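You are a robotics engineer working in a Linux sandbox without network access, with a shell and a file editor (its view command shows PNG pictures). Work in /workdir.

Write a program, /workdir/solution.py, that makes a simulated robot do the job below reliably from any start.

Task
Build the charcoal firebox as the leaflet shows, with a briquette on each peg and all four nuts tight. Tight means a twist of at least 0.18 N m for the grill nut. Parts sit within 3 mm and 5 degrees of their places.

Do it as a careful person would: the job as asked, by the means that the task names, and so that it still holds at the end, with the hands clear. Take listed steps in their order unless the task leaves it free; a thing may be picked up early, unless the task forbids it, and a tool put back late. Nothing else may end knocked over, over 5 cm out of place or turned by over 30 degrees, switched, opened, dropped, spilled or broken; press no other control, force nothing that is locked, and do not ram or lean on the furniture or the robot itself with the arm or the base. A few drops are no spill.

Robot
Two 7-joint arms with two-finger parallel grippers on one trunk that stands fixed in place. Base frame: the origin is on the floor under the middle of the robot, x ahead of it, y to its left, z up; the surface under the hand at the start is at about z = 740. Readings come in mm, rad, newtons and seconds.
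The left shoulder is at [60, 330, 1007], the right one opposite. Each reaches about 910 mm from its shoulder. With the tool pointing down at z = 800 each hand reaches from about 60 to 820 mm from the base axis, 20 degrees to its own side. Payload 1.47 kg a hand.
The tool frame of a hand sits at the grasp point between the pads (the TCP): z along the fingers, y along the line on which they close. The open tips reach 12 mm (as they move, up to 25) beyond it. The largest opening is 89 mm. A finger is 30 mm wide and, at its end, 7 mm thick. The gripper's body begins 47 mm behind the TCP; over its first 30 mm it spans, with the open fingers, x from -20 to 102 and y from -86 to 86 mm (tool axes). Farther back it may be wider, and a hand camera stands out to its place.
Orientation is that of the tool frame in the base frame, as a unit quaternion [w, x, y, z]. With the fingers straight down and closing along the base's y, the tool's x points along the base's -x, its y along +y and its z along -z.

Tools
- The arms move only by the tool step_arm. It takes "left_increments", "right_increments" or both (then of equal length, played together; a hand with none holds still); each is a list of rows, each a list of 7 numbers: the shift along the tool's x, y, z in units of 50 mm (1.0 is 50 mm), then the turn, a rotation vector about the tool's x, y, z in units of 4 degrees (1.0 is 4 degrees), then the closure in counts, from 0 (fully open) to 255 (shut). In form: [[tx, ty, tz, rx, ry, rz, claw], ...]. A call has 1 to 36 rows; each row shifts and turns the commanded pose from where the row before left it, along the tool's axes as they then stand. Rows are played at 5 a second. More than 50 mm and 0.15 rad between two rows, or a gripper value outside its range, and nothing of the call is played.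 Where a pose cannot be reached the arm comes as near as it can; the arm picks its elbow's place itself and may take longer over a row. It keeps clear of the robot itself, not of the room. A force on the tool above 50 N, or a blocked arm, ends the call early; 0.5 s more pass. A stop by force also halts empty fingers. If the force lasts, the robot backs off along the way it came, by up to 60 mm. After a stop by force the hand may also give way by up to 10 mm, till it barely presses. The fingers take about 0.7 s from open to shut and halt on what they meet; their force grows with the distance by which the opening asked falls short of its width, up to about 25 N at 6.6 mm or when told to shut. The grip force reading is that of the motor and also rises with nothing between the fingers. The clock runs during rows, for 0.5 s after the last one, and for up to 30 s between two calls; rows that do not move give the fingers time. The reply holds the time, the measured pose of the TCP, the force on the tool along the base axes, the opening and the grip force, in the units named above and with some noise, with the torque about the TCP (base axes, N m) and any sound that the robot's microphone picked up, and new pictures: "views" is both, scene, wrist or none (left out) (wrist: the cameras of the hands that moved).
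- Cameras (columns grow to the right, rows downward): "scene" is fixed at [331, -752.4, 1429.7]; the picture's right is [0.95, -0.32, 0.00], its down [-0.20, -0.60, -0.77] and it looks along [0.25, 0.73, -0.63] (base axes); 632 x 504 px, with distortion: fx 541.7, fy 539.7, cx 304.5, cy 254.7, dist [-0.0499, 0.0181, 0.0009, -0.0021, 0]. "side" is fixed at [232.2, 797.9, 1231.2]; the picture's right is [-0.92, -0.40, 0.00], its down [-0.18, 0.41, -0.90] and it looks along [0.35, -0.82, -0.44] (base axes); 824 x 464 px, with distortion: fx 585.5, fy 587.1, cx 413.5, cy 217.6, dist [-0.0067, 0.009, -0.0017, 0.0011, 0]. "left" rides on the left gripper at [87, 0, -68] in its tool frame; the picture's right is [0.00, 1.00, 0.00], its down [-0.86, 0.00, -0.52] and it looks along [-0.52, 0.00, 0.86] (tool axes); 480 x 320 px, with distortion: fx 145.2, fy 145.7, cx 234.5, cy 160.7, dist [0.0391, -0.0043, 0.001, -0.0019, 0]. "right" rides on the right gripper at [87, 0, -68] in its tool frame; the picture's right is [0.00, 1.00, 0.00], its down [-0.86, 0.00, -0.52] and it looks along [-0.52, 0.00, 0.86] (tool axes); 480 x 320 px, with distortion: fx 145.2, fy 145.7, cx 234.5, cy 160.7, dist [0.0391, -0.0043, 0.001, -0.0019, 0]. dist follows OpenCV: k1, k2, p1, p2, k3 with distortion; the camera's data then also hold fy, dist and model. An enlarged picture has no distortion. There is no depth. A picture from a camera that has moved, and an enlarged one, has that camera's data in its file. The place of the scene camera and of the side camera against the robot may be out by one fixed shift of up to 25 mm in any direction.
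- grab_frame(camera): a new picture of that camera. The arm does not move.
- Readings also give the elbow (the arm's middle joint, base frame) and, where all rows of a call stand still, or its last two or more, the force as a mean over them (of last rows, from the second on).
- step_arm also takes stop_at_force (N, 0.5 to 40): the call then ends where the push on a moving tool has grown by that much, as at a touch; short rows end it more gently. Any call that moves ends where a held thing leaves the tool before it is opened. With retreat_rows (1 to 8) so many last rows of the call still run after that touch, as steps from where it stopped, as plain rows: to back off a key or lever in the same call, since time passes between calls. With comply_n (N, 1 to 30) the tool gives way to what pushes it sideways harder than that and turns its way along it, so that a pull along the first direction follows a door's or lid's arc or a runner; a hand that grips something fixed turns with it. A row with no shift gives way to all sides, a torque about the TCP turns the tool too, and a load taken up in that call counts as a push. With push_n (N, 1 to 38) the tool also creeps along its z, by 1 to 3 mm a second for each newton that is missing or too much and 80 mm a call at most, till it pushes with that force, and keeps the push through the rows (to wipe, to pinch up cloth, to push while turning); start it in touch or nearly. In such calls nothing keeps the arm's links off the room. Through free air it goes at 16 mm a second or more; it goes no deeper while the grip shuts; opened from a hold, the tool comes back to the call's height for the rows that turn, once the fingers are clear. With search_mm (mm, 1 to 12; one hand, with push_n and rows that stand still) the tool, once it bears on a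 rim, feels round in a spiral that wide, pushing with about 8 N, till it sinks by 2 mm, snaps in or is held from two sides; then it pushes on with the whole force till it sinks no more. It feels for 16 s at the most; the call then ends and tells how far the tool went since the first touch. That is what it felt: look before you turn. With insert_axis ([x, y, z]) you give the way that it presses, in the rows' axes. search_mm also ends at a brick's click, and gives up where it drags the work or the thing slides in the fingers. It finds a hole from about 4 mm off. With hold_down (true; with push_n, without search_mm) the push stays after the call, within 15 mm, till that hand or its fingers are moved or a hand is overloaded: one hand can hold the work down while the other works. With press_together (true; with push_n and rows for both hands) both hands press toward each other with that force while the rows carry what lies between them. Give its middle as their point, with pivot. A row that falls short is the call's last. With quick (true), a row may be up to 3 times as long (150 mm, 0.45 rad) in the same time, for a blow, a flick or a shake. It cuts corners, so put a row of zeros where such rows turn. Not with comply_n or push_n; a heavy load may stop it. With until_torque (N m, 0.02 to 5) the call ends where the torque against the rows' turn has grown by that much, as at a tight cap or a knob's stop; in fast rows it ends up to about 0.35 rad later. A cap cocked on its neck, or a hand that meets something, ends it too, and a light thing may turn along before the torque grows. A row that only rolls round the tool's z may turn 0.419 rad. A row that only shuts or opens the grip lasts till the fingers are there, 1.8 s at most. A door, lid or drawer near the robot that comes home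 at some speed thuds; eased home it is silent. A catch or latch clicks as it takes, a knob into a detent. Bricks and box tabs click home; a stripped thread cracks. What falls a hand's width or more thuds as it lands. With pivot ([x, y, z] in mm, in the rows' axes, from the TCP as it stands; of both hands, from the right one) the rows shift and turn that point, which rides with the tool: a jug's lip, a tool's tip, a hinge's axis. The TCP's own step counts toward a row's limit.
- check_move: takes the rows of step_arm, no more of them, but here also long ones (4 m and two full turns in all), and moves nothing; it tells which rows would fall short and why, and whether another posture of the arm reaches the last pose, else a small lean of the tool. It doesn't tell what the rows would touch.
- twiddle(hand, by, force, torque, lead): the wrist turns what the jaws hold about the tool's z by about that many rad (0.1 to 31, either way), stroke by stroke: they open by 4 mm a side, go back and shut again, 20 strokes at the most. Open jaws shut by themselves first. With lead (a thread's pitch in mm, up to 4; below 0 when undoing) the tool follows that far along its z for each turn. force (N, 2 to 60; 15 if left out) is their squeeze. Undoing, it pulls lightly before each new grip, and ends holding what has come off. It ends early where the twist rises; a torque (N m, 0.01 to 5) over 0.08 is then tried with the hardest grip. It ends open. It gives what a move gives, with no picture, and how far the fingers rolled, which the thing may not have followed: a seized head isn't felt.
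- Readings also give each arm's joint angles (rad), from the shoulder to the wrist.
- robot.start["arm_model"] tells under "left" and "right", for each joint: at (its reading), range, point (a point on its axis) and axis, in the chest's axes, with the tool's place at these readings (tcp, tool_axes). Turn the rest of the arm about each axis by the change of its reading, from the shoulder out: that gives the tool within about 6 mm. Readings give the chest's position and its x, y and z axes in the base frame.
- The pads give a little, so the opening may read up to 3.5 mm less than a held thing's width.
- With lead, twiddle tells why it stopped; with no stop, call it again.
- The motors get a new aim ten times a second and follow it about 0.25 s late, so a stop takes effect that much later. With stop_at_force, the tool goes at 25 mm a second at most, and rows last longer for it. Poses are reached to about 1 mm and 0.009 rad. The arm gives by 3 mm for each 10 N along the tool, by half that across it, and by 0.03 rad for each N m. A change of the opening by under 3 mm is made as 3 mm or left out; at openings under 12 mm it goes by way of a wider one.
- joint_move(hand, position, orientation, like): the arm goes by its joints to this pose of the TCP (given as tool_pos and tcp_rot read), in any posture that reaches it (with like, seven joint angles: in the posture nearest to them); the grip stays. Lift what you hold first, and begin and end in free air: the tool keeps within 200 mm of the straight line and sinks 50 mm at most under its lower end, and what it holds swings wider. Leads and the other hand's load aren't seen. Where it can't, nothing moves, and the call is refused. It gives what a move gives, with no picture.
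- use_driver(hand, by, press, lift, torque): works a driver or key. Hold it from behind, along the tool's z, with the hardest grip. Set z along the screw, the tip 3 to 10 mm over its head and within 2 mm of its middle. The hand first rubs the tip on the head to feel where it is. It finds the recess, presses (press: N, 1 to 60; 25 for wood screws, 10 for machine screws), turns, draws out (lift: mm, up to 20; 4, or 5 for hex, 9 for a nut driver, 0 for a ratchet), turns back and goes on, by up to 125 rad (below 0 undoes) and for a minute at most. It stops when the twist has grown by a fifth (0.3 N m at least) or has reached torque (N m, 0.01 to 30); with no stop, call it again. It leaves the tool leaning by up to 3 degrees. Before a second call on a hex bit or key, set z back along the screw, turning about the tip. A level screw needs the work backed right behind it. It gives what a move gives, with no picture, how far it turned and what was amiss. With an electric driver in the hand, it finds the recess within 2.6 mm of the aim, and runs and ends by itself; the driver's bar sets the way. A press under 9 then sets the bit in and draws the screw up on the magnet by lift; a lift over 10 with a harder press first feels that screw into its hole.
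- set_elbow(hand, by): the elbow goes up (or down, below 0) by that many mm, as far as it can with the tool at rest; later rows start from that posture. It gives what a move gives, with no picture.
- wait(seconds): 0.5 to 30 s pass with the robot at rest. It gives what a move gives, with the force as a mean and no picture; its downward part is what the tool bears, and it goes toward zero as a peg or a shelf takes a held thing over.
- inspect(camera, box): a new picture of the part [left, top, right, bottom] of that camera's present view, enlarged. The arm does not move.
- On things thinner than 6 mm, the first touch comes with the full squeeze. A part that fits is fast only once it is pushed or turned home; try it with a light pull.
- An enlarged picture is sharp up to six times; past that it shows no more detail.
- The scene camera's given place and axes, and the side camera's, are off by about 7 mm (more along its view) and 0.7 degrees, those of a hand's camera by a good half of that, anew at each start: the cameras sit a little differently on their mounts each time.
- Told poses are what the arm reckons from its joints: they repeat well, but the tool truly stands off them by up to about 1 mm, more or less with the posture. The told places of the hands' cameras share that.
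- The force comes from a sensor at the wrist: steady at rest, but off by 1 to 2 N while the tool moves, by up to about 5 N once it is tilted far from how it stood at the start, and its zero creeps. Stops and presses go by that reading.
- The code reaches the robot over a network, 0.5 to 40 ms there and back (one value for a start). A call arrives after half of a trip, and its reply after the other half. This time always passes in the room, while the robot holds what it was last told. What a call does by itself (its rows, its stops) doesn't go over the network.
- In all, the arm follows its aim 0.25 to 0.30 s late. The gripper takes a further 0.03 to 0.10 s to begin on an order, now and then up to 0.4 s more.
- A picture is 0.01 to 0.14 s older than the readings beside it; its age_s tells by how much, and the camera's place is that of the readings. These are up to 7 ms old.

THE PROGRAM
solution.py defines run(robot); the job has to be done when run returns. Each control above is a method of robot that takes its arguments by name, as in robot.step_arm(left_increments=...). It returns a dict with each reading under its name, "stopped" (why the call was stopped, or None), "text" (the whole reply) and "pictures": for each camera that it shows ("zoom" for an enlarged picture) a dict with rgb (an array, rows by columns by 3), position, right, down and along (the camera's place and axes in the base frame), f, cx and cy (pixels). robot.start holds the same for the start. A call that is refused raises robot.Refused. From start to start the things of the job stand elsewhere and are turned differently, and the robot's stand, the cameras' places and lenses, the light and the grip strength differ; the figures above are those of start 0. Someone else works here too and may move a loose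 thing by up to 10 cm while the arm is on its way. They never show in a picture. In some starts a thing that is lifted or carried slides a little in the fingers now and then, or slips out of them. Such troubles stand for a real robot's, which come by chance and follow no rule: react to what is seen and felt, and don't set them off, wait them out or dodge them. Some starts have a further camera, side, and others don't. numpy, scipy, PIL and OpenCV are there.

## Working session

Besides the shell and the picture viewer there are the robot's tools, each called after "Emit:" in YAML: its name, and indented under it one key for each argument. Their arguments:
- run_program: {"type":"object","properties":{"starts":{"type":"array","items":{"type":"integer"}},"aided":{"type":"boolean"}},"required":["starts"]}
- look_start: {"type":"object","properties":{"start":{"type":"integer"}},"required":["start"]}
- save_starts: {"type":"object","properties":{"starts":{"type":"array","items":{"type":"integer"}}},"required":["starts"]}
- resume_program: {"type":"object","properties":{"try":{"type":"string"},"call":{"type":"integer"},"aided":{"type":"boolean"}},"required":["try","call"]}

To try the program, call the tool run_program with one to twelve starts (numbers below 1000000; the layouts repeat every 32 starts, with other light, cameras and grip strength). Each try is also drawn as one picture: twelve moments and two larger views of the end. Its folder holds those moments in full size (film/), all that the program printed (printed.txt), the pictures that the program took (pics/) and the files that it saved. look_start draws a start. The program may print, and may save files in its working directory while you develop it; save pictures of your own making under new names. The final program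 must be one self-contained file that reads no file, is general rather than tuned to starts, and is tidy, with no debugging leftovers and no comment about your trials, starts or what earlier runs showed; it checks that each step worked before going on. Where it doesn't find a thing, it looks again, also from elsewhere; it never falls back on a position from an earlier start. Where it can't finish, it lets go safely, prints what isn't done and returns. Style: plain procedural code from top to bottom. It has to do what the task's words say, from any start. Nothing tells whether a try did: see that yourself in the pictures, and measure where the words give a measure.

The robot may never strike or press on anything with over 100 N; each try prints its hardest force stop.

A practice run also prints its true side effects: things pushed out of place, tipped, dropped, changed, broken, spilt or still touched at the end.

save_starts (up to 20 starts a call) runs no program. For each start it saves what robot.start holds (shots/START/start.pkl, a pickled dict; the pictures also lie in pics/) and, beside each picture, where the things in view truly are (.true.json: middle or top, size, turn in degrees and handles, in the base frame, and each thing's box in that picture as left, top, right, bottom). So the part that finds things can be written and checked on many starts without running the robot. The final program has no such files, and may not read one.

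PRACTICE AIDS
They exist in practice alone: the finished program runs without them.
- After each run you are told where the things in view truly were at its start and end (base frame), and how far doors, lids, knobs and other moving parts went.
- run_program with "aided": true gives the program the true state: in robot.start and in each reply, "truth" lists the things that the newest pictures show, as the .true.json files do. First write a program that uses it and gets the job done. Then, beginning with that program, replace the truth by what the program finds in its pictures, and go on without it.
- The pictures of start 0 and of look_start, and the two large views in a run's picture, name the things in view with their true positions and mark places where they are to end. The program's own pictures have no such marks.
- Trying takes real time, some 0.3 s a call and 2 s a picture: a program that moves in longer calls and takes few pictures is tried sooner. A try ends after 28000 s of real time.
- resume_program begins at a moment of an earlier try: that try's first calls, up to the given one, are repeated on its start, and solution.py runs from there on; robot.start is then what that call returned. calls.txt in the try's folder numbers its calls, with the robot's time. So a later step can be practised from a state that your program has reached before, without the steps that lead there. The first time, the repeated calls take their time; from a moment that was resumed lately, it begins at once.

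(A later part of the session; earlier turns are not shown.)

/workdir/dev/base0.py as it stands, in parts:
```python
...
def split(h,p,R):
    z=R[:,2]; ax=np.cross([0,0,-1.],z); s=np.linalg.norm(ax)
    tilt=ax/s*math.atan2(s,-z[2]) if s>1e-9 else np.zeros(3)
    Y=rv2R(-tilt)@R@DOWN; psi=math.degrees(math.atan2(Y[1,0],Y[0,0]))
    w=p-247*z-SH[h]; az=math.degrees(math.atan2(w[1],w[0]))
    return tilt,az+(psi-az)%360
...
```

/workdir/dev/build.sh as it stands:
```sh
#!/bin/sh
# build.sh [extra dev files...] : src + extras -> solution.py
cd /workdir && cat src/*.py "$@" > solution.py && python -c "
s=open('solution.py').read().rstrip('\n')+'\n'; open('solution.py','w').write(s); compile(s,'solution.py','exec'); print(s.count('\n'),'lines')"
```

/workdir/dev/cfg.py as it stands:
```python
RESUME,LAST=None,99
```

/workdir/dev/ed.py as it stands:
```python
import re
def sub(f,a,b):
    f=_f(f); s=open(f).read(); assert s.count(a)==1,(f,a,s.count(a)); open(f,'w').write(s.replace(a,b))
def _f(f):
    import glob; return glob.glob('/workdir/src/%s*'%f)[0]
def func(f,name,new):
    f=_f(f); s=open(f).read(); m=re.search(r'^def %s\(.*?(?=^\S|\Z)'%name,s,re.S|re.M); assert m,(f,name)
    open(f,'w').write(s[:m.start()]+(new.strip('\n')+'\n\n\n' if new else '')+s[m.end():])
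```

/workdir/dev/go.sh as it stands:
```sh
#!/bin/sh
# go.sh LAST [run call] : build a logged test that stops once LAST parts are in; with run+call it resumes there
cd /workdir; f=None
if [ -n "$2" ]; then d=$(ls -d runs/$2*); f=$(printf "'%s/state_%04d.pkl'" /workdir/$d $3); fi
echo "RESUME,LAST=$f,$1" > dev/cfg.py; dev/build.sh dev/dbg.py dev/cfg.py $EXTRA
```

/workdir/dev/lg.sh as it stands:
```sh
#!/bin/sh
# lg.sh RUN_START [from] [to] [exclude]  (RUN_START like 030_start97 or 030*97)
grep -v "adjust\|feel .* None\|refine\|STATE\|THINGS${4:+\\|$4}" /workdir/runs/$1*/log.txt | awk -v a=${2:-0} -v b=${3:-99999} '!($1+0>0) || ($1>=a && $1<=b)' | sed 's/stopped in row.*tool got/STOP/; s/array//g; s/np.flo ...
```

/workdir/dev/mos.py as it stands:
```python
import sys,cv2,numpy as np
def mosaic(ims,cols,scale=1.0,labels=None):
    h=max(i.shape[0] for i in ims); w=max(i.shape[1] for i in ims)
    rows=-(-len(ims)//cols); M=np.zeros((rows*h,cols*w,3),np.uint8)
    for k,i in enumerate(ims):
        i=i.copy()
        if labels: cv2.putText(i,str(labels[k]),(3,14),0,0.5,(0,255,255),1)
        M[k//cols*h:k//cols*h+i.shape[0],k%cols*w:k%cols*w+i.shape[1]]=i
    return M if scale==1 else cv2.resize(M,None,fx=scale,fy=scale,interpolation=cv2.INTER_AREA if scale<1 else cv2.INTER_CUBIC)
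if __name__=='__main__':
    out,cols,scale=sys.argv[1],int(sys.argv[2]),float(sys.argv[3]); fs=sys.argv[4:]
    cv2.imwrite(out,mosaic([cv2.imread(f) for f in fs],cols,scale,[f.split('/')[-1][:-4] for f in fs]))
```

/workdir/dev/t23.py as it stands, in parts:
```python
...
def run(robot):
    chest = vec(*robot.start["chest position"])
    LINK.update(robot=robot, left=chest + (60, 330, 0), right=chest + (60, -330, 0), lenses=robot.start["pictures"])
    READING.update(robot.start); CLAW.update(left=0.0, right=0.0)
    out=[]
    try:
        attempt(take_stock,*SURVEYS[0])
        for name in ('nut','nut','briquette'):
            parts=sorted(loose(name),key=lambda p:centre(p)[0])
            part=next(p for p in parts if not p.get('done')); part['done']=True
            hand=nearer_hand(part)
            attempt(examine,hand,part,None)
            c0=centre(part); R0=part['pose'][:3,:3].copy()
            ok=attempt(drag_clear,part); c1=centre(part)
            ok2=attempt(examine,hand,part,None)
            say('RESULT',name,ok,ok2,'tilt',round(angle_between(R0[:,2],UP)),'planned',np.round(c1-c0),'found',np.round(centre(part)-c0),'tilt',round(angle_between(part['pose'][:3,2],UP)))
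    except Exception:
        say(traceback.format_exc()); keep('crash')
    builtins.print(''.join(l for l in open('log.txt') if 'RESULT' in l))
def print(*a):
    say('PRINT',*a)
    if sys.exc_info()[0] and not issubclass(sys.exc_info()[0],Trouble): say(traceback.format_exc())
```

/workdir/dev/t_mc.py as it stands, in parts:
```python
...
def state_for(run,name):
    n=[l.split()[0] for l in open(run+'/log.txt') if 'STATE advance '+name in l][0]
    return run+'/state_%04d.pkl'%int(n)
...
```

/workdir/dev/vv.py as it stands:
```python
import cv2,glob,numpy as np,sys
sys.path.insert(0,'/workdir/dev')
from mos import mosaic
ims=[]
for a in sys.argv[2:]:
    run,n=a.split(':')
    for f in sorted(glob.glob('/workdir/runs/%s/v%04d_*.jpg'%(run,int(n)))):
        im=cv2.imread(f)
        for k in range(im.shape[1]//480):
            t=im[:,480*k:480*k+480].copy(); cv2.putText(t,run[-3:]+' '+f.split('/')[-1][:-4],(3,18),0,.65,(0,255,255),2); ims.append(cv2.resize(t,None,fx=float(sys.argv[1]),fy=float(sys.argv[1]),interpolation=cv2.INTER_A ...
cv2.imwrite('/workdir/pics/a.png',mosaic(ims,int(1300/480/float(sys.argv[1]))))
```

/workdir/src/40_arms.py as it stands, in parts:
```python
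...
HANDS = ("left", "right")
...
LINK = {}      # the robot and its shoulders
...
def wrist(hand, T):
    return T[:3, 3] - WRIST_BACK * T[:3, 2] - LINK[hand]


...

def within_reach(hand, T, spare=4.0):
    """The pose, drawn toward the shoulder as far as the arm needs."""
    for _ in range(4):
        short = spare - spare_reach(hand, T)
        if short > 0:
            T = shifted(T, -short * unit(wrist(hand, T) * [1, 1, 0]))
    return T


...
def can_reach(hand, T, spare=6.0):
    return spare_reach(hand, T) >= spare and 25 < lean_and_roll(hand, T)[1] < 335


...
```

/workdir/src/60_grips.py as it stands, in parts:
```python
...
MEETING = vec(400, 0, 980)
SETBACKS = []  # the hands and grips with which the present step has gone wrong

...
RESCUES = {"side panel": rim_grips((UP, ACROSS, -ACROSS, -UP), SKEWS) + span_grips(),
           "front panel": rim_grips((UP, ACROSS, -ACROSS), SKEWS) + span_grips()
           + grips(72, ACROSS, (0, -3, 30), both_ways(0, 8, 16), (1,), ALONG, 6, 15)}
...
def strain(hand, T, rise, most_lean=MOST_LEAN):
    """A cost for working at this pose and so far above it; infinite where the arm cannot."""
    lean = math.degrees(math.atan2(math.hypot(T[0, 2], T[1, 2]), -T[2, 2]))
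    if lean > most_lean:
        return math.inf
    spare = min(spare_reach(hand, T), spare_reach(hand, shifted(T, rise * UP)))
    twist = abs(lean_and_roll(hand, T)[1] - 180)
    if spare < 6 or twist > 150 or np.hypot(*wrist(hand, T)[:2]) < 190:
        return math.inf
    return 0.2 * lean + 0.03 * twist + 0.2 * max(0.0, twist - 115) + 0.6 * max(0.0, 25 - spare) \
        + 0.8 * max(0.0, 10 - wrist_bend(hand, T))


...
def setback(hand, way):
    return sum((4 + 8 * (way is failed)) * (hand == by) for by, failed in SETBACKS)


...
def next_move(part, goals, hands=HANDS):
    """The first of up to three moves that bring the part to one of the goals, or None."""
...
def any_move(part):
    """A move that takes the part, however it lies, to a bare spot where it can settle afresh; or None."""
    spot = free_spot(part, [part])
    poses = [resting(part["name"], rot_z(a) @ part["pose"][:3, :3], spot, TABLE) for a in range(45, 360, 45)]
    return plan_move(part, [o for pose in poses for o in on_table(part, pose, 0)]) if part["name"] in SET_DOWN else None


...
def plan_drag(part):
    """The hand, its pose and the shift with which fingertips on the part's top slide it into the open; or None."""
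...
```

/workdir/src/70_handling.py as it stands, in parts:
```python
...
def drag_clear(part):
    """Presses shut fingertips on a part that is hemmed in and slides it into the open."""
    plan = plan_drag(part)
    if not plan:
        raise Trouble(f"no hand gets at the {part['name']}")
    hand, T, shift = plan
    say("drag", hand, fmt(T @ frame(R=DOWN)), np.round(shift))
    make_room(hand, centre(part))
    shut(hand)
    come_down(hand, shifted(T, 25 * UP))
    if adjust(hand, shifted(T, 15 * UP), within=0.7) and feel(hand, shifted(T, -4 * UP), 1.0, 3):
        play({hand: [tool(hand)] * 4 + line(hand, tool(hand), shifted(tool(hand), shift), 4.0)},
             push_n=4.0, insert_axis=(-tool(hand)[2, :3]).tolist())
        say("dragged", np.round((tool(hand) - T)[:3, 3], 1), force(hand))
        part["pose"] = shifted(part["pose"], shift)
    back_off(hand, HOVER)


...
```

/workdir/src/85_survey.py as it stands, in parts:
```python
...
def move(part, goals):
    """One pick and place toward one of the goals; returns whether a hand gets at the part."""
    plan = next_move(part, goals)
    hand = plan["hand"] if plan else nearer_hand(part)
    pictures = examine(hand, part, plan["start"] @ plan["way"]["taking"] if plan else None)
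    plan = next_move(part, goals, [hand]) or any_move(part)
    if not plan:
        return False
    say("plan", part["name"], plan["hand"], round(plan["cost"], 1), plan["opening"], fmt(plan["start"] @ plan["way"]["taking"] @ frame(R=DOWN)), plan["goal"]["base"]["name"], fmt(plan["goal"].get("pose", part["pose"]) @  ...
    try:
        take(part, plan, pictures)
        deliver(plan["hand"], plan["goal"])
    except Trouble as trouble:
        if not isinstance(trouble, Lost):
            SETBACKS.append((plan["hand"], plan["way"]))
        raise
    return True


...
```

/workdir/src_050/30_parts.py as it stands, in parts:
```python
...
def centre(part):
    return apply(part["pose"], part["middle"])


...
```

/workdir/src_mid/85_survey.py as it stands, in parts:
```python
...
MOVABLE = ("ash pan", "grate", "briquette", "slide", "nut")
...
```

```bash
cd /workdir; cat src/45_paths.py; grep -n "FIELD\|ON_TABLE" src/*.py | cut -c1-170; sed -n '/^def find_table/,/^def find_clutter/p' src/55_finding.py; cat dev/t21.py
```

```text
# ---------------------------------------------------------------- free paths

AMPLE = 30.0
ELBOW_UP = [0.0, -0.7, 0.0, 2.5, 0.0, 1.35, 0.0]        # the joints of a parked arm, roughly
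WRIST_STRAIGHT = [0.0, -0.7, 0.0, 2.5, 0.0, 0.3, 0.0]   # those of an arm that points ahead


def surroundings(parts):
    """The parts, made ready for clearance()."""
    return [(centre(part), part["radius"], apply(part["pose"], part["cloud"]), solids_of([part])) for part in parts]


def clearance(T, moving, around):
    """The least gap between the solids that ride with pose T and the table or the things around."""
    vertices, back = apply(T, corners_of(moving)), inverse(T)
    low, high = vertices.min(0) - AMPLE, vertices.max(0) + AMPLE
    least = min(AMPLE, vertices[:, 2].min() - TABLE)
    for middle, radius, cloud, solids in around:
        if np.linalg.norm(middle - middle.clip(low, high)) < radius:
            near = apply(back, cloud[((cloud > low) & (cloud < high)).all(1)])
            least = min(least, distances(vertices, solids).min(), distances(near, moving).min(initial=AMPLE))
    return least


def hand_as_thing(T, width, spare=0.0):
    solids = [(planes - (0, 0, 0, spare), vertices) for planes, vertices in gripper(width)]
    return {"name": "hand", "pose": T, **kind(([], solids), spacing=8.0)}


def obstacles(hand):
    """All that this hand has to keep clear of on its way, the other arm last."""
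    other = OTHER[hand]
    begin = LINK[other] + wrist(other, tool(other))
    along = READING[other + "_elbow"] - begin
    forearm = {"name": "hand", "pose": frame(begin, turn(swing(UP, along))),
               **kind(prism(polygon(80, 8), -60, np.linalg.norm(along), ""), spacing=12.0)}
    return without(THINGS, HELD.get(hand)) + [hand_as_thing(tool(other), opening(other), 15.0), forearm]


def riding(hand):
    """The hand and what it holds, as solids in the tool's frame."""
    load = placed_solids(HELD[hand]["solids"], HELD[hand]["grip"]) if hand in HELD else []
    return gripper(opening(hand)) + load


def route(hand, goal):
    """Poses from here to the goal that touch nothing, straight or over the top; None if there are none."""
    start, moving, around = tool(hand), riding(hand), surroundings(obstacles(hand))
    if clearance(goal, moving, around[-2:]) < min(20.0, clearance(goal, moving, [])):
        return None
    scant = min(15.0, clearance(start, moving, around) - 1, clearance(goal, moving, around) - 1)
    for room, height in itertools.product((AMPLE - 1, 15.0, scant), (0, 830, 870, 910, 950, 990, 1030, 1080)):
        up, over = [within_reach(hand, shifted(T, UP * max(0, height - T[2, 3]))) for T in (start, goal)]
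        legs = [(A, B, least) for A, B, least in ((start, up, scant), (up, over, room), (over, goal, scant))
                if max(gap(A, B)) > 0.01]
        if all(clearance(T, moving, around) >= least for A, B, least in legs for T in [A] + line(hand, A, B, 20.0)):
            return [T for A, B, _ in legs for T in line(hand, A, B)] + [goal]
    return None


def parking(hand):
    return frame((310, 510 if hand == "left" else -510, 1010), downward(180))


def by_joints(hand, T, like):
    with contextlib.suppress(Trouble):
        command("joint_move", hand=hand, position=T[:3, 3].tolist(), like=like,
                orientation=np.roll(Rotation.from_matrix(T[:3, :3]).as_quat(), 1).tolist())
    say("reposture", hand, joints(hand))


def mend_posture(hand, afresh):
    """Keeps the elbow up and the wrist bent downward, where no joint is near its end."""
    if abs(joints(hand)[2]) > 0.7 and joints(hand)[5] > 0.4:
        command("set_elbow", hand=hand, by=300.0)
        say("elbow", hand, joints(hand))
    if afresh or abs(joints(hand)[2]) > 1.3 or abs(joints(hand)[4]) > 1.7:
        play({hand: route(hand, parking(hand)) or [tool(hand)]})
        if tool(hand)[2, 3] > parking(hand)[2, 3] - 50:
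            by_joints(hand, parking(hand), ELBOW_UP)
            if joints(hand)[5] < 0:
                by_joints(hand, frame(LINK[hand] + (454, 0, 196), rot_y(-60) @ downward(180)), WRIST_STRAIGHT)
                by_joints(hand, parking(hand), ELBOW_UP)


def travel(goals, exactly=True):
    """Takes one hand or both to their goals through free air."""
    for afresh in (False, True):
        for hand in goals:
            mend_posture(hand, afresh)
        paths = {hand: route(hand, goal) for hand, goal in goals.items()}
        for aside in sorted(HANDS, key=lambda hand: paths.get(hand, ()) is None):
            if None in paths.values():
                play({aside: route(aside, parking(aside)) or [tool(aside)]})
                paths = {hand: route(hand, goal) for hand, goal in goals.items()}
        if None in paths.values():
            raise Trouble("a hand has no free way")
        stopped = play(paths)
        if stopped != OUT_OF_REACH:
            break
    if stopped not in (None, OUT_OF_REACH):
        raise Trouble(f"a hand was stopped on its way ({stopped})")
    for hand, goal in goals.items():
        if max(gap(tool(hand), goal)) > 3:
            say("off goal", hand, fmt(goal @ frame(R=DOWN)), fmt(tool(hand) @ frame(R=DOWN)), joints(hand))
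        if exactly and max(gap(tool(hand), goal)) > 8:
            raise Trouble(f"the {hand} hand fell short of its goal")


def direction(azimuth, slant):
    return rot_z(azimuth) @ rot_y(slant) @ UP


def viewpoint(hand, target, wanted, distance, facing=None, avoid=(), seen_through=()):
    """A free pose from which the hand's camera sees the target from near the wanted direction, or None."""
    sight = rot_y(-16) @ UP
    facing = tool(hand) if facing is None else facing
    moving, around = riding(hand), surroundings(obstacles(hand) + list(avoid))
    blockers = solids_of([part for part in without(THINGS, *seen_through)
                          if np.linalg.norm(centre(part) - target) > part["radius"]])
    blockers += placed_solids(gripper(opening(OTHER[hand])), tool(OTHER[hand]))
    ways = [wanted] + [direction(a, s) for s in (15, 30, 45, 58) for a in range(0, 360, 20)]
    choices = []
    for way, yaw, farther in itertools.product(ways, range(0, 360, 30), (1, 1.3)):
        R = turn(swing(downward(yaw) @ sight, -way)) @ downward(yaw)
        T = frame(target + way * distance * farther - R @ CAMERA[:3, 3], R)
        lean = angle_between(R[:, 2], -UP)
        if lean < 50:
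            choices.append((angle_between(way, wanted) + 0.15 * gap(T, facing)[1] + 0.2 * lean + 30 * farther, T))
    for _, T in sorted(choices, key=lambda choice: choice[0]):
        if can_reach(hand, T, 15) and np.hypot(*wrist(hand, T)[:2]) > 200 \
                and not hidden(target[None], apply(T, CAMERA[:3, 3]), blockers)[0] \
                and clearance(T, moving, around) >= 25 and route(hand, T):
            return T
    return None


src/55_finding.py:3:FIELD = np.stack(np.meshgrid(np.arange(200.0, 1000, 4), np.arange(-640.0, 780, 4), indexing="ij"), -1)
src/55_finding.py:4:ON_TABLE = np.ones(FIELD.shape[:2], bool)
src/55_finding.py:41:    points = np.concatenate([FIELD, np.full(FIELD.shape[:2] + (1,), height)], 2)
src/55_finding.py:42:    shown, coloured = np.zeros(FIELD.shape[:2]), np.zeros(FIELD.shape[:2])
src/55_finding.py:51:    return coloured / (shown + 0.02) * ON_TABLE
src/55_finding.py:57:    tried, count = np.zeros(FIELD.shape[:2], bool), None
src/55_finding.py:64:        spot = FIELD[np.unravel_index((vote * ~tried).argmax(), vote.shape)]
src/55_finding.py:65:        tried |= np.linalg.norm(FIELD - spot, axis=2) < 0.6 * width
src/55_finding.py:153:        if len(found) < count and centre(part)[0] > FIELD[ON_TABLE][:, 0].min() + 40 \
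src/55_finding.py:180:    return FIELD[np.isin(labels, labels[cores > 0])]
src/55_finding.py:186:    wood = FIELD[cv2.medianBlur((votes("wood", TABLE, pictures) > 0.5).astype(np.uint8), 11) > 0]
src/55_finding.py:187:    ON_TABLE[:] = ((FIELD > wood.min(0) + (-40, 8)) & (FIELD < wood.max(0) - (0, 8))).all(2)
src/55_finding.py:192:    paper = patch(cv2.blur(votes("light", TABLE, pictures), (15, 1)) * (FIELD[..., 0] > 500), (12, 200))
src/55_finding.py:229:    guess = frame((*FIELD[np.unravel_index(red.argmax(), red.shape)], TABLE), rot_z(-90)) @ frame((45, 10, 0))
src/60_grips.py:171:    spots = spots[spots[:, 0] > FIELD[ON_TABLE][:, 0].min() + 80 + part["radius"]]
src/60_grips.py:278:        if min(room) > at_first - 2 and (centre(part) + shift)[0] > FIELD[ON_TABLE][:, 0].min() + 80 + part["radius"]:
def find_table(pictures):
    for hand in HANDS:
        WOOD[hand] = np.median([np.median(tints(p), (0, 1)) for p in pictures if p["hand"] == hand], 0)
    wood = FIELD[cv2.medianBlur((votes("wood", TABLE, pictures) > 0.5).astype(np.uint8), 11) > 0]
    ON_TABLE[:] = ((FIELD > wood.min(0) + (-40, 8)) & (FIELD < wood.max(0) - (0, 8))).all(2)


def find_clutter(pictures):

import random
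def in_slot(p): return p['pose'][2,2]>0.99 and any(misfit(p,b['pose']@s)[0]<6 for b,s in free_slots(p['name'],p))
def drop_test(mode,rng):
    SETBACKS.clear()
    cands=[p for p in loose('side panel','front panel') if in_slot(p) and centre(p)[0]<790]
    part=min(cands,key=lambda p:centre(p)[0]+rng.uniform(0,120)); name=part['name']; goals=ways_back(part)
    plan=plan_move(part,goals); hand=plan['hand']
    pics=examine(hand,part,plan['start']@plan['way']['taking']); plan=plan_move(part,goals,[hand]); take(part,plan,pics)
    if mode=='table':
        spot=free_spot(part)+(rng.uniform(-20,60),rng.uniform(-30,30),0); park(OTHER[hand])
        T=tool(hand); travel({hand:frame((spot[0],spot[1],T[2,3]),rot_z(rng.uniform(-40,40))@rot_x(rng.uniform(-8,8))@T[:3,:3])})
    elif mode=='above': travel({hand:shifted(tool(hand),vec(rng.uniform(-4,4),rng.uniform(-4,4),rng.uniform(-15,40)))})
    else: travel({hand:shifted(tool(hand),vec(rng.uniform(-40,10),rng.uniform(-30,40),rng.uniform(60,90)))})
    T=tool(hand); play({hand:[frame(T[:3,3],rot_y(rng.uniform(-7,7))@rot_x(rng.uniform(-7,7))@T[:3,:3])]})
    set_opening(hand,30); command('wait',seconds=1.0); HELD.pop(hand); forget(part); say('DROP',mode,name,np.round(centre(part)))
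    attempt(rise); attempt(find_again,part)
    for tries in range(7):
        bad=[p for p in loose('side panel','front panel') if not in_slot(p)]
        gone=[n for n in ('side panel','front panel') if missing(n)>0]
        if not bad and not gone: print('RESCUED',mode,name,tries); return True
        dump('rescue')
        if bad: attempt(move,bad[0],ways_back(bad[0]))
        else: attempt(look_everywhere,gone[0])
    print('FAILED',mode,name); return False
def run(robot):
    chest = vec(*robot.start["chest position"]); robot.start.setdefault('pictures',{})
    LINK.update(robot=robot, left=chest + (60, 330, 0), right=chest + (60, -330, 0), lenses=robot.start["pictures"])
    READING.update(robot.start); CLAW.update(left=0.0, right=0.0)
    rng=random.Random(int(sum(robot.start['left_tool_pos'])*10))
    try:
        any(attempt(take_stock,*m) for m in SURVEYS)
        for mode in MODES:
            if not drop_test(mode,rng): break
    except Exception:
        say(traceback.format_exc()); keep('crash'); builtins.print(traceback.format_exc()[-400:])
```

View /workdir/start0/pics/000_side.png

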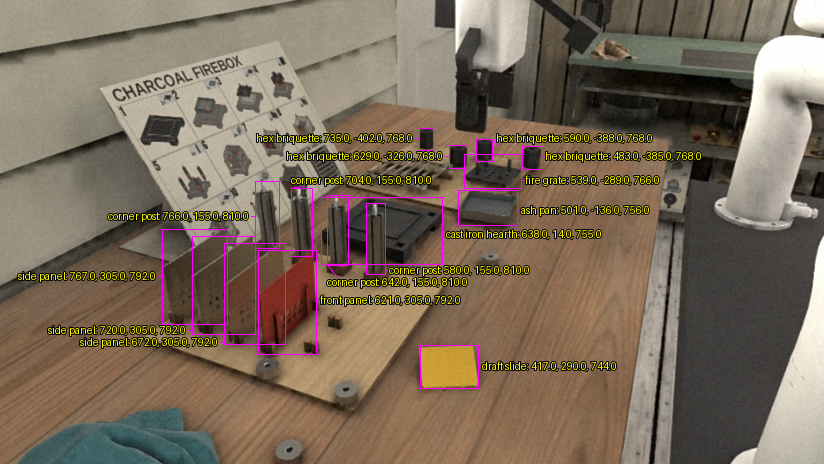

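```bash
cd /workdir; for f in runs/03[5-9]_start*/log.txt runs/04[0-5]_start*/log.txt; do awk -v f=$f '/DROP.*panel|panel slipped/{m=$0; want=1} want&&/find (side|front) panel/{print f, substr(m,1,70), "=>", $4,$5,$6,$7,$8,$9,$10,$11,$12,$13,$14; want=0}' $f; done | sed 's/runs\///; s/\/log.txt//; s/  */ /g' | cut -c1-190 | head -50; python - <<'E'
import re
for s in ('046_start155',):
    L=open('/workdir/runs/%s/calls.txt'%s).read().split('\n'); print(len(L))
E
```

```text
035_start112 465 679.0 PRINT Looking again, as the side panel slipped out of the => side panel 0.82 0.99 [623.9 187.9 776.6] tilt 102.8 yaw 95.9
038_start96 46 83.9 DROP table side panel [389. 102. 841.] => side panel 0.78 0.99 [393.4 110.5 741.7] tilt 90.0 yaw -88.4
038_start97 47 95.8 DROP table front panel [460. 96. 841.] => front panel 0.69 1.0 [457.3 107.3 746.4] tilt 90.0 yaw -41.7
038_start98 50 88.4 DROP table side panel [413. 79. 846.] => side panel 0.8 0.99 [404. 29.9 741.5] tilt 90.0 yaw -102.3
038_start99 45 92.6 DROP table side panel [416. 8. 844.] => side panel 0.78 0.99 [374.4 -57.4 741.8] tilt 90.0 yaw -127.2
041_start100 46 80.8 DROP above front panel [626. 254. 879.] => front panel 0.59 1.0 [660.4 247.9 765.1] tilt 90.0 yaw -88.1
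041_start100 134 226.3 DROP near front panel [617. 235. 904.] => front panel 0.59 1.0 [620.5 235. 764.7] tilt 86.5 yaw -91.3
041_start100 262 388.9 DROP above side panel [672. 251. 849.] => side panel 0.72 0.99 [633.1 241. 757.2] tilt 80.0 yaw 85.1
041_start101 47 79.6 DROP above front panel [614. 345. 883.] => front panel 0.61 1.0 [609. 321.7 767.8] tilt 90.0 yaw -101.7
041_start101 169 243.7 DROP near side panel [634. 361. 925.] => side panel 0.47 0.02 [641.4 367.6 752.9] tilt 16.3 yaw -91.2
041_start96 70 110.9 DROP near front panel [611. 317. 924.] => front panel 0.51 1.0 [587.8 314.5 752.9] tilt 70.0 yaw 89.7
041_start97 49 94.8 DROP above front panel [626. 409. 866.] => front panel 0.65 1.0 [637.8 417.9 769.1] tilt 89.8 yaw -78.2
041_start97 119 197.1 DROP near front panel [603. 398. 909.] => front panel 0.67 1.0 [613.1 399.6 767.8] tilt 88.8 yaw -95.8
041_start98 51 89.8 DROP above front panel [615. 366. 843.] => front panel 0.64 1.0 [613.9 373.6 768. ] tilt 89.9 yaw
041_start98 242 345.0 DROP near front panel [602. 375. 929.] => front panel 0.66 1.0 [599.5 380.7 776.9] tilt 107.4 yaw -91.3
041_start98 390 591.9 DROP above front panel [624. 362. 879.] => front panel 0.63 1.0 [629.4 367.7 766.3] tilt 83.7 yaw -86.5
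041_start99 45 92.6 DROP above front panel [619. 409. 854.] => front panel 0.69 1.0 [618.6 413. 767.6] tilt 89.0 yaw -82.4
041_start99 69 139.1 PRINT Looking again, as the front panel slipped out of the => front panel 0.64 1.0 [554.9 392.1 765. ] tilt 92.3 yaw
042_start122 463 690.0 PRINT Looking again, as the side panel slipped out of the => side panel 0.8 0.91 [749.2 452.7 765.2] tilt 90.0 yaw -93.6
042_start130 465 671.0 PRINT Looking again, as the side panel slipped out of the => side panel 0.82 0.91 [636.6 263.3 765.3] tilt 90.0 yaw 12.4
891
```

View /workdir/start0/pics/000_scene.png

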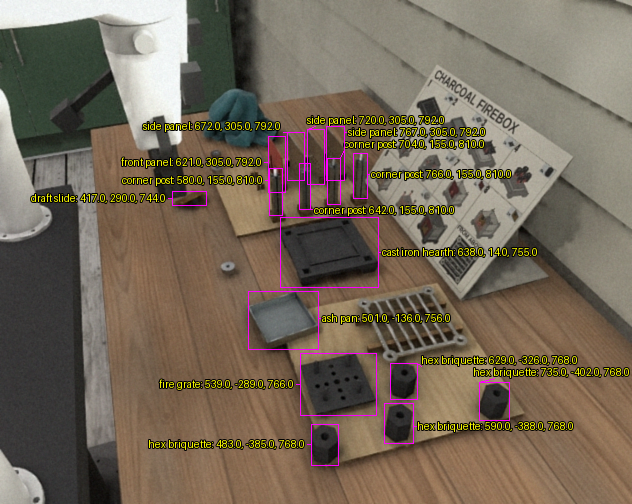

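```bash
cd /workdir; python - <<'E'
import sys; sys.path.insert(0,'dev')
from ed import *
sub('70','push_n=4.0','push_n=12.0')
E
sed -i "s/for name in ('nut','nut','briquette')/for name in ('nut','nut','nut','slide')/" dev/t23.py; EXTRA=dev/t23.py dev/go.sh 99
```

```text
2560 lines
```

Emit:
run_program:
  starts: [128,121]

```text
start 128: the program ran to its end; ended at 245 s after 119 calls; force stops 0; side effects: none; picture: runs/053_start128/film.png
truly, at the start (base frame, mm): cast iron hearth middle [638.0, 14.0, 755.0], turned 178.0 degrees; corner post middle [580.0, 155.0, 810.0], turned -90.0 degrees; corner post middle [642.0, 155.0, 810.0], turned -90.0 degrees; corner post middle [704.0, 155.0, 810.0], turned -90.0 degrees; corner post middle [766.0, 155.0, 810.0], turned -90.0 degrees; side panel middle [672.0, 305.0, 792.0], turned -90.0 degrees; side panel middle [720.0, 305.0, 792.0], turned -90.0 degrees; side panel middle [767.0, 305.0, 792.0], turned -90.0 degrees; front panel middle [621.0, 305.0, 792.0], turned -90.0 degrees; draft slide middle [417.0, 290.0, 744.0], turned 28.0 degrees; ash pan middle [501.0, -136.0, 756.0], turned -84.0 degrees; fire grate middle [539.0, -289.0, 766.0], turned -94.0 degrees; hex briquette middle [483.0, -385.0, 768.0], turned 53.0 degrees; hex briquette middle [590.0, -388.0, 768.0], turned -94.0 degrees; hex briquette middle [735.0, -402.0, 768.0], turned 142.0 degrees; hex briquette middle [629.0, -326.0, 768.0], turned 108.0 degrees
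truly, at the end (base frame, mm): cast iron hearth middle [638.0, 14.0, 755.0], turned 178.0 degrees; corner post middle [580.0, 155.0, 810.0], turned -90.0 degrees; corner post middle [642.0, 155.0, 810.0], turned -90.0 degrees; corner post middle [704.0, 155.0, 810.0], turned -90.0 degrees; corner post middle [766.0, 155.0, 810.0], turned -90.0 degrees; side panel middle [672.0, 305.0, 792.0], turned -90.0 degrees; side panel middle [720.0, 305.0, 792.0], turned -90.0 degrees; side panel middle [768.0, 305.0, 792.0], turned -90.0 degrees; front panel middle [621.0, 305.0, 792.0], turned -90.0 degrees; draft slide middle [417.0, 291.0, 744.0], turned 26.0 degrees; ash pan middle [501.0, -136.0, 756.0], turned -84.0 degrees; fire grate middle [539.0, -289.0, 766.0], turned -94.0 degrees; hex briquette middle [483.0, -385.0, 768.0], turned 53.0 degrees; hex briquette middle [590.0, -388.0, 768.0], turned -94.0 degrees; hex briquette middle [735.0, -402.0, 768.0], turned 142.0 degrees; hex briquette middle [629.0, -326.0, 768.0], turned 108.0 degrees
  46   93.6 RESULT nut True True tilt 1 planned [45.  0.  0.] found [47. -1.  0.] tilt 1
  69  145.4 RESULT nut True False tilt 0 planned [39. 22.  0.] found [39. 22.  0.] tilt 0
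  94  193.8 RESULT nut True False tilt 90 planned [-34.  29.   0.] found [-34.  29.   0.] tilt 90
 119  245.2 RESULT slide True False tilt 65 planned [-15.  42.   0.] found [-15.  42.   0.] tilt 65

start 121: the program ran to its end; ended at 231 s after 116 calls; force stops 0; side effects: none; picture: runs/053_start121/film.png
truly, at the start (base frame, mm): cast iron hearth middle [615.0, 48.0, 755.0], turned -176.0 degrees; corner post middle [580.0, 205.0, 810.0], turned -90.0 degrees; corner post middle [642.0, 205.0, 810.0], turned -90.0 degrees; corner post middle [704.0, 205.0, 810.0], turned -90.0 degrees; corner post middle [766.0, 205.0, 810.0], turned -90.0 degrees; side panel middle [671.0, 355.0, 792.0], turned -90.0 degrees; side panel middle [719.0, 355.0, 792.0], turned -90.0 degrees; side panel middle [767.0, 355.0, 792.0], turned -90.0 degrees; front panel middle [621.0, 355.0, 792.0], turned -90.0 degrees; draft slide middle [465.0, 406.0, 747.0], turned -151.0 degrees; ash pan middle [507.0, -103.0, 756.0], turned -89.0 degrees; fire grate middle [495.0, -271.0, 766.0], turned 180.0 degrees; hex briquette middle [728.0, -260.0, 768.0], turned -23.0 degrees; hex briquette middle [589.0, -273.0, 768.0], turned 23.0 degrees; hex briquette middle [798.0, -370.0, 760.0], turned 94.0 degrees; hex briquette middle [666.0, -305.0, 768.0], turned 12.0 degrees
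truly, at the end (base frame, mm): cast iron hearth middle [615.0, 48.0, 755.0], turned -176.0 degrees; corner post middle [580.0, 205.0, 810.0], turned -90.0 degrees; corner post middle [642.0, 205.0, 810.0], turned -90.0 degrees; corner post middle [704.0, 205.0, 810.0], turned -90.0 degrees; corner post middle [766.0, 205.0, 810.0], turned -90.0 degrees; side panel middle [671.0, 355.0, 792.0], turned -90.0 degrees; side panel middle [719.0, 355.0, 792.0], turned -90.0 degrees; side panel middle [767.0, 355.0, 792.0], turned -90.0 degrees; front panel middle [621.0, 355.0, 792.0], turned -90.0 degrees; draft slide middle [402.0, 442.0, 744.0], turned -153.0 degrees; ash pan middle [507.0, -103.0, 756.0], turned -89.0 degrees; fire grate middle [495.0, -271.0, 766.0], turned 180.0 degrees; hex briquette middle [728.0, -260.0, 768.0], turned -23.0 degrees; hex briquette middle [589.0, -273.0, 768.0], turned 23.0 degrees; hex briquette middle [798.0, -370.0, 760.0], turned 94.0 degrees; hex briquette middle [666.0, -305.0, 768.0], turned 12.0 degrees
  54  115.1 RESULT nut True True tilt 3 planned [45.  0.  0.] found [42.  3.  1.] tilt 0
  70  145.4 RESULT nut True True tilt 1 planned [-15.  42.   0.] found [-11.  41.  -0.] tilt 0
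  99  195.4 RESULT nut True False tilt 14 planned [-61.  51.   0.] found [-61.  51.   0.] tilt 14
 116  230.8 RESULT slide True True tilt 77 planned [-69.  40.   0.] found [-63.  36.  -3.] tilt 65
```

```bash
cd /workdir; python - <<'E'
import sys; sys.path.insert(0,'dev')
from ed import *
sub('70','push_n=12.0','push_n=5.0')
E
N=50 W=200 dev/lg.sh 052_start131 466 600 "way up\|there \|elbow\|reposture\|near \|TEXT\|board"; python dev/vv.py 0.55 052_start131:491 052_start131:503 052_start131:562 052_start131:568 052_start131:594
```

```text
 467 741.8 refit slide [0.76, 0.71, 0.75, 0.68, 0.75] [ 0.2 -0.2 -0.5] [460.1 121.7 771.3] tilt 90.0 yaw -48.5
 467 741.8 plan slide left 94.4 24 [485.6 144.2 799.3] tilt 0.0 yaw 41.5 table [351. 285. 769.] tilt 0.0 yaw 180.0
 471 748.6 last look 0.74 [0.3 0. ]
 475 753.9 shut 14.0 14
 478 757.0 grip [0.1 0.4 0.5] [ 0.4 -0.4 0.4] 0.64
 481 762.9 grip [ 0. -0.3 0.1] [-0.4 -0.2 -0.1] 0.57
 484 767.7 feel left STOP [ 0. -0.1 1.8] [-0.5 0. -0.3]
 491 781.9 refit slide [0.67, 0.73, 0.67, 0.73, 0.73] [-0.7 0.4 -0.2] [384.3 285.1 741.1] tilt 90.0 yaw 89.8
 491 781.9 plan slide right 41.7 24 [337.9 285.3 773.1] tilt 45.0 yaw -0.2 hearth [438.7 102. 818.3] tilt 45.0 yaw -172.2
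 497 802.1 off goal right [337.9 285.3 838.1] tilt 45.0 yaw -0.2 [339.3 235.5 847. ] tilt 42.1 yaw -11.8 [0.833, 0.696, 0.62, 1.672, -1.299, 1.161, -0.867]
 497 802.1 PRINT Trying again, as the right hand fell short of its goal.
 503 809.9 refit slide [0.72, 0.72, 0.72, 0.72, 0.72] [-0. 0.1 -0. ] [384.3 285.1 741.1] tilt 90.0 yaw 89.7
 503 809.9 plan slide right 48.4 24 [335.8 285.4 775.2] tilt 45.0 yaw -0.3 hearth [436.6 101.7 820.5] tilt 45.0 yaw -172.2
 509 829.4 off goal right [335.8 285.4 840.2] tilt 45.0 yaw -0.3 [337.5 232.3 849.8] tilt 42.1 yaw -12.1 [0.827, 0.682, 0.625, 1.688, -1.295, 1.162, -0.86]
 509 829.4 PRINT Trying again, as the right hand fell short of its goal.
 514 841.9 off goal right [278.1 221.2 841.1] tilt 45.3 yaw -76.8 [275.9 221.3 843.9] tilt 45.3 yaw -76.9 [-0.85, -0.712, 2.089, 2.142, -0.433, 0.201, 0.106]
 518 851.6 off goal right [370.7 254.9 883.6] tilt 17.4 yaw -154.0 [371.4 255.3 887.4] tilt 17.5 yaw -153.9 [0.737, 0.831, 0.415, 1.138, 0.002, 1.243, 0.572]
 519 851.6 refit slide [0.72, 0.71, 0.72, 0.71, 0.71] [-0.4 -0.2 0.6] [383.9 285. 741.7] tilt 90.1 yaw 89.8
 519 851.6 plan slide right 53.1 24 [337.5 285.2 773.6] tilt 45.1 yaw 179.8 hearth [438.7 102. 818.3] tilt 45.0 yaw 7.8
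 525 869.2 off goal right [337.5 285.3 838.6] tilt 45.1 yaw 179.8 [336.9 227.8 856.7] tilt 41.9 yaw 179.6 [-0.969, -0.918, 2.066, 1.815, 0.098, 0.609, 1.326]
 525 869.2 PRINT Trying again, as the right hand fell short of its goal.
 535 894.7 refit slide [0.72, 0.71, 0.72, 0.72, 0.72] [ 0.1 0. -0. ] [384. 285. 741.7] tilt 90.1 yaw 89.8
 535 894.7 plan slide right 59.8 24 [335.4 285.2 775.7] tilt 45.1 yaw 179.8 hearth [436.6 101.7 820.5] tilt 45.0 yaw 7.8
 541 911.7 off goal right [335.4 285.3 840.7] tilt 45.1 yaw 179.8 [338.7 233.9 854.5] tilt 41.8 yaw 179.4 [-1.011, -0.913, 2.105, 1.773, 0.054, 0.635, 1.36]
 541 911.7 PRINT Trying again, as the right hand fell short of its goal.
 556 930.7 look everywhere slide
 556 930.7 firebox 0.63 [532.2 114.8 740.1] tilt 0.0 yaw -82.3 [0.1 0. ]
 556 930.7 refit ash pan [0.61, 0.61, 0.61, 0.61, 0.62] [ 0.9 -0.3 -0. ] [520.2 -40.9 747.8] tilt 0.0 yaw 83.5
 556 930.7 refit grate [0.63, 0.62, 0.63, 0.63, 0.63] [-0.4 0.3 -0. ] [ 477. -179.1 745. ] tilt 6.0 yaw 59.5
 556 930.7 refit briquette [0.72, 0.71, 0.72, 0.71, 0.71] [-0.1 -0.3 -1.1] [ 735.1 -211. 746.7] tilt 0.7 yaw 53.9
 556 930.7 refit briquette [0.73, 0.73, 0.73, 0.73, 0.72] [-0.5 -0.3 -0.9] [ 652.3 -237.5 746.9] tilt 1.2 yaw 33.2
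 556 930.7 refit briquette [0.74, 0.74, 0.74, 0.74, 0.74] [ 0.2 -0.1 0. ] [ 699.3 -305. 744.7] tilt 15.5 yaw 56.9
 556 930.7 refit briquette [0.69, 0.68, 0.69, 0.68, 0.68] [-0.4 -0.2 -1.1] [ 576. -200.1 746.6] tilt 0.3 yaw 29.5
 556 930.7 refit nut [0.67, 0.66, 0.67, 0.67, 0.67] [-0.5 0.1 0.2] [388.9 144.7 740.2] tilt 1.5 yaw -0.1
 556 930.7 refit slide [0.65, 0.65, 0.65, 0.64, 0.65] [ 1. -0.2 -1.1] [384.9 284.8 740.3] tilt 89.5 yaw 89.1
 562 956.5 refit slide [0.72, 0.7, 0.72, 0.7, 0.72] [-0.6 0.3 0.6] [384.4 285.1 741.2] tilt 90.0 yaw 89.7
 562 956.5 plan slide right 65.6 24 [338. 285.3 773.1] tilt 45.0 yaw -0.3 hearth [438.6 102.1 818.3] tilt 45.0 yaw -172.3
 566 965.0 feel right out of reach [ 0.6 0.7 20.1] [ 0.3 0. -0.8]
 568 966.0 last look 0.74 [1.2 0.1]
 569 967.7 feel right out of reach [ 1. -0.6 36.2] [ 0.5 -0.1 -0.6]
 570 969.4 PRINT Trying again, as the fingers met something on their way down to the slide.
 575 976.1 refit slide [0.73, 0.73, 0.73, 0.73, 0.73] [ 0.8 -0.6 -0.2] [384.2 285.1 741.5] tilt 90.1 yaw 89.8
 575 976.1 plan slide right 72.4 24 [335.7 285.3 775.5] tilt 45.1 yaw -0.2 hearth [436.5 101.8 820.5] tilt 45.0 yaw -172.3
 579 984.5 feel right out of reach [ 0.2 -0.3 20. ] [ 0.5 0.1 -0.9]
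 581 985.4 last look 0.75 [0.8 0. ]
 582 987.3 feel right out of reach [ 0.7 -0.5 35.8] [ 0.5 0. -0.8]
 583 988.9 PRINT Trying again, as the fingers met something on their way down to the slide.
 588 996.4 refit slide [0.71, 0.71, 0.71, 0.72, 0.71] [ 0.7 -0.7 -0. ] [384.2 284.8 741.4] tilt 90.1 yaw 89.8
 588 996.4 plan slide right 77.0 24 [337.8 285. 773.2] tilt 45.1 yaw 179.8 hearth [438.6 102.1 818.3] tilt 45.0 yaw 7.7
 592 1003.4 feel right out of reach [-0.6 0.7 20.2] [ 0.4 -0.2 -0.9]
```

View /workdir/pics/a.png

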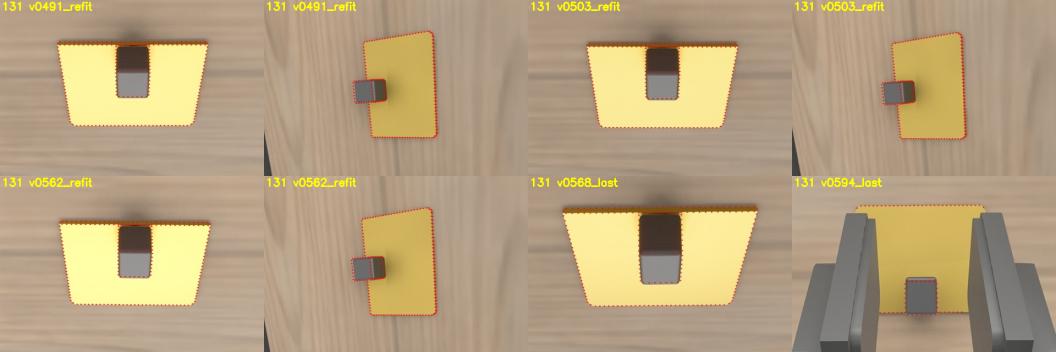

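```bash
cd /workdir; cat > /tmp/f.py <<'E'
import glob,re,sys
sys.path.insert(0,'dev')
import numpy as np
for f in sorted(glob.glob('runs/04[2578]_start*/log.txt')+glob.glob('runs/05[02]_start*/log.txt')):
    L=open(f).read().split('\n'); last=None
    for i,l in enumerate(L):
        if ' plan ' in l: last=l
        if 'fell short' in l and 'PRINT' in l:
            o=next(x for x in L[i::-1] if 'off goal' in x)
            print(f[5:17],re.sub(' +',' ',o).replace('off goal ','')[:175], '|', last.split('plan')[1].split()[0] if last else '')
E
python /tmp/f.py
```

```text
042_start131  574 860.7 left [577.2 405.3 853.5] tilt 36.6 yaw -179.7 [483.3 440. 905.6] tilt 23.7 yaw -179.6 [-0.49, 0.927, 0.611, 1.117, 2.669, -1.651, -3.054] | slide
042_start131  585 868.6 left [579.8 405.3 859.9] tilt 36.0 yaw -179.6 [483.9 442.5 912.8] tilt 22.8 yaw -179.9 [-0.506, 0.915, 0.628, 1.117, 2.665, -1.655, -3.061] | slide
042_start131  596 877.1 left [580.2 405.5 863.7] tilt 32.8 yaw -179.5 [491.5 439.3 911.1] tilt 21.9 yaw -179.9 [-0.487, 0.93, 0.623, 1.08, 2.663, -1.653, -3.06] | slide
042_start131  607 885.5 left [580.3 405.6 864.2] tilt 32.6 yaw -179.5 [494. 436.5 908.9] tilt 21.7 yaw -179.5 [-0.468, 0.932, 0.6, 1.072, 2.674, -1.648, -3.058] | slide
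045_start140  154 234.3 right [564.8 28.5 889.8] tilt 45.5 yaw 140.5 [ 448.2 -219.1 945.2] tilt 24.6 yaw 158.9 [-2.41, -0.789, 2.08, 1.543, -2.321, -1.656, 3.053] | briquette
045_start140  165 246.8 right [ 381.9 -116.7 825.5] tilt 45.4 yaw 120.2 [ 369.4 -178.1 852.9] tilt 38.1 yaw 129.8 [-2.189, -0.951, 1.925, 2.135, -1.92, -1.649, 3.061] | briquette
045_start140  176 258.6 right [ 381.9 -116.8 825.6] tilt 45.5 yaw 120.1 [ 369.2 -177.5 850.5] tilt 38.5 yaw 129.2 [-2.199, -0.951, 1.939, 2.138, -1.913, -1.648, 3.061] | briquette
045_start140  187 269.0 right [ 381.4 -116.5 825.5] tilt 45.4 yaw 120.3 [ 367.9 -177.7 854.4] tilt 38.4 yaw 130.1 [-2.189, -0.944, 1.929, 2.135, -1.927, -1.651, 3.06] | briquette
045_start140  606 884.6 left [593.6 344.4 853.6] tilt 36.1 yaw -179.6 [497.8 398.5 904.4] tilt 23.5 yaw -179.5 [-0.326, 0.935, 0.449, 1.037, 2.801, -1.653, -3.058] | slide
045_start140  617 892.8 left [593.8 344.6 853.9] tilt 36.5 yaw -179.6 [495.2 401.8 907.4] tilt 23.5 yaw -179.8 [-0.344, 0.923, 0.464, 1.056, 2.793, -1.651, -3.061] | slide
045_start140  628 901.3 left [593.8 344.4 854. ] tilt 36.2 yaw -179.7 [497. 398.7 904.1] tilt 23.8 yaw -179.8 [-0.326, 0.937, 0.45, 1.038, 2.798, -1.655, -3.061] | slide
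045_start140  639 912.1 left [593.1 344.1 853.8] tilt 35.2 yaw -179.6 [499.1 397.9 904.8] tilt 23.4 yaw -179.9 [-0.318, 0.935, 0.44, 1.03, 2.803, -1.653, -3.067] | slide
050_start124  185 323.6 left [375.6 -21.4 824.3] tilt 44.8 yaw 90.2 [353.3 156.3 886.2] tilt 29.7 yaw 119.8 [3.06, -0.932, -1.847, 1.944, 2.161, -1.655, -2.555] | nut
050_start124  196 336.1 left [375.3 -21. 820.5] tilt 44.7 yaw 90.2 [351.6 157.5 882.5] tilt 29.7 yaw 120.0 [3.054, -0.937, -1.845, 1.957, 2.157, -1.648, -2.541] | nut
050_start124  286 471.3 right [374.9 21.7 824.4] tilt 44.6 yaw -89.9 [367.8 -22.7 839. ] tilt 40.9 yaw -97.5 [-1.85, -1.257, 2.302, 0.956, -2.868, -1.653, 2.372] | nut
050_start124  297 482.5 right [365.7 -10. 821.2] tilt 56.4 yaw -135.0 [ 349.5 -142.1 871.5] tilt 41.5 yaw -147.1 [-0.895, -0.433, 0.946, 2.99, -1.281, -0.813, 0.986] | nut
050_start128  416 776.6 right [404.9 21.7 824.2] tilt 44.9 yaw -90.1 [ 371.9 -160.2 885.9] tilt 29.3 yaw -120.5 [3.056, -0.92, -1.887, 1.89, 2.152, -1.642, -2.615] | nut
052_start128  244 411.0 right [332.6 207.6 834.5] tilt 45.4 yaw 175.7 [329.7 167.2 842. ] tilt 43.1 yaw 175.9 [-0.859, -0.841, 2.025, 2.037, -0.024, 0.55, 1.473] | nut
052_start131  497 802.1 right [337.9 285.3 838.1] tilt 45.0 yaw -0.2 [339.3 235.5 847. ] tilt 42.1 yaw -11.8 [0.833, 0.696, 0.62, 1.672, -1.299, 1.161, -0.867] | slide
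052_start131  509 829.4 right [335.8 285.4 840.2] tilt 45.0 yaw -0.3 [337.5 232.3 849.8] tilt 42.1 yaw -12.1 [0.827, 0.682, 0.625, 1.688, -1.295, 1.162, -0.86] | slide
052_start131  525 869.2 right [337.5 285.3 838.6] tilt 45.1 yaw 179.8 [336.9 227.8 856.7] tilt 41.9 yaw 179.6 [-0.969, -0.918, 2.066, 1.815, 0.098, 0.609, 1.326] | slide
052_start131  541 911.7 right [335.4 285.3 840.7] tilt 45.1 yaw 179.8 [338.7 233.9 854.5] tilt 41.8 yaw 179.4 [-1.011, -0.913, 2.105, 1.773, 0.054, 0.635, 1.36] | slide
```

```bash
cd /workdir; grep -n "^MOVABLE" src/*.py; grep -n "SETBACKS" src/*.py | cut -c1-140; python - <<'E'
import sys; sys.path.insert(0,'dev')
from ed import *
sub('40','''def within_reach(hand, T, spare=4.0):''','''def cramped(hand, T):
    """Whether the wrist would come too near to the foot of either arm."""
    return min(np.hypot(*(wrist(hand, T) + LINK[hand] - LINK[arm])[:2]) for arm in HANDS) < 195


def within_reach(hand, T, spare=4.0):''')
sub('45','''        if can_reach(hand, T, 15) and np.hypot(*wrist(hand, T)[:2]) > 200 \\
''','''        if can_reach(hand, T, 15) and not cramped(hand, T) \\
''')
sub('60','twist > 150 or np.hypot(*wrist(hand, T)[:2]) < 190:','twist > 150 or cramped(hand, T):')
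sub('60','SETBACKS = []  # the hands and grips with which the present step has gone wrong','SETBACKS = []  # the hand, the grip and the part\'s spot each time that the present step went wrong')
sub('60','for by, failed in SETBACKS)','for by, failed, _ in SETBACKS)')
sub('85','''    plan = next_move(part, goals, [hand]) or any_move(part)
    if not plan:
''','''    spot = centre(part)
    stuck = part["name"] in MOVABLE and sum(np.linalg.norm(at - spot) < 10 for _, _, at in SETBACKS) % 4 == 3
    plan = stuck and any_move(part) or next_move(part, goals, [hand]) or any_move(part)
    if not plan:
''')
sub('85','SETBACKS.append((plan["hand"], plan["way"]))','SETBACKS.append((plan["hand"], plan["way"], spot))')
sub('70','''    plan = plan_drag(part)
''','''    plan = part["name"] not in RESCUES and plan_drag(part)
''')
E
sed -n '/^def move/,/^def standing_in/p' src/85_survey.py | cut -c1-150
```

```text
src/30_parts.py:92:MOVABLE = ("ash pan", "grate", "briquette", "slide", "nut")   # the parts that may lie anywhere
src/60_grips.py:8:SETBACKS = []  # the hands and grips with which the present step has gone wrong
src/60_grips.py:144:    return sum((4 + 8 * (way is failed)) * (hand == by) for by, failed in SETBACKS)
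src/85_survey.py:130:            SETBACKS.append((plan["hand"], plan["way"]))
src/85_survey.py:237:    SETBACKS.clear()
def move(part, goals):
    """One pick and place toward one of the goals; returns whether a hand gets at the part."""
    plan = next_move(part, goals)
    hand = plan["hand"] if plan else nearer_hand(part)
    pictures = examine(hand, part, plan["start"] @ plan["way"]["taking"] if plan else None)
    spot = centre(part)
    stuck = part["name"] in MOVABLE and sum(np.linalg.norm(at - spot) < 10 for _, _, at in SETBACKS) % 4 == 3
    plan = stuck and any_move(part) or next_move(part, goals, [hand]) or any_move(part)
    if not plan:
        return False
    say("plan", part["name"], plan["hand"], round(plan["cost"], 1), plan["opening"], fmt(plan["start"] @ plan["way"]["taking"] @ frame(R=DOWN)), plan[
    try:
        take(part, plan, pictures)
        deliver(plan["hand"], plan["goal"])
    except Trouble as trouble:
        if not isinstance(trouble, Lost):
            SETBACKS.append((plan["hand"], plan["way"], spot))
        raise
    return True


def standing_in(zone, parts):
```

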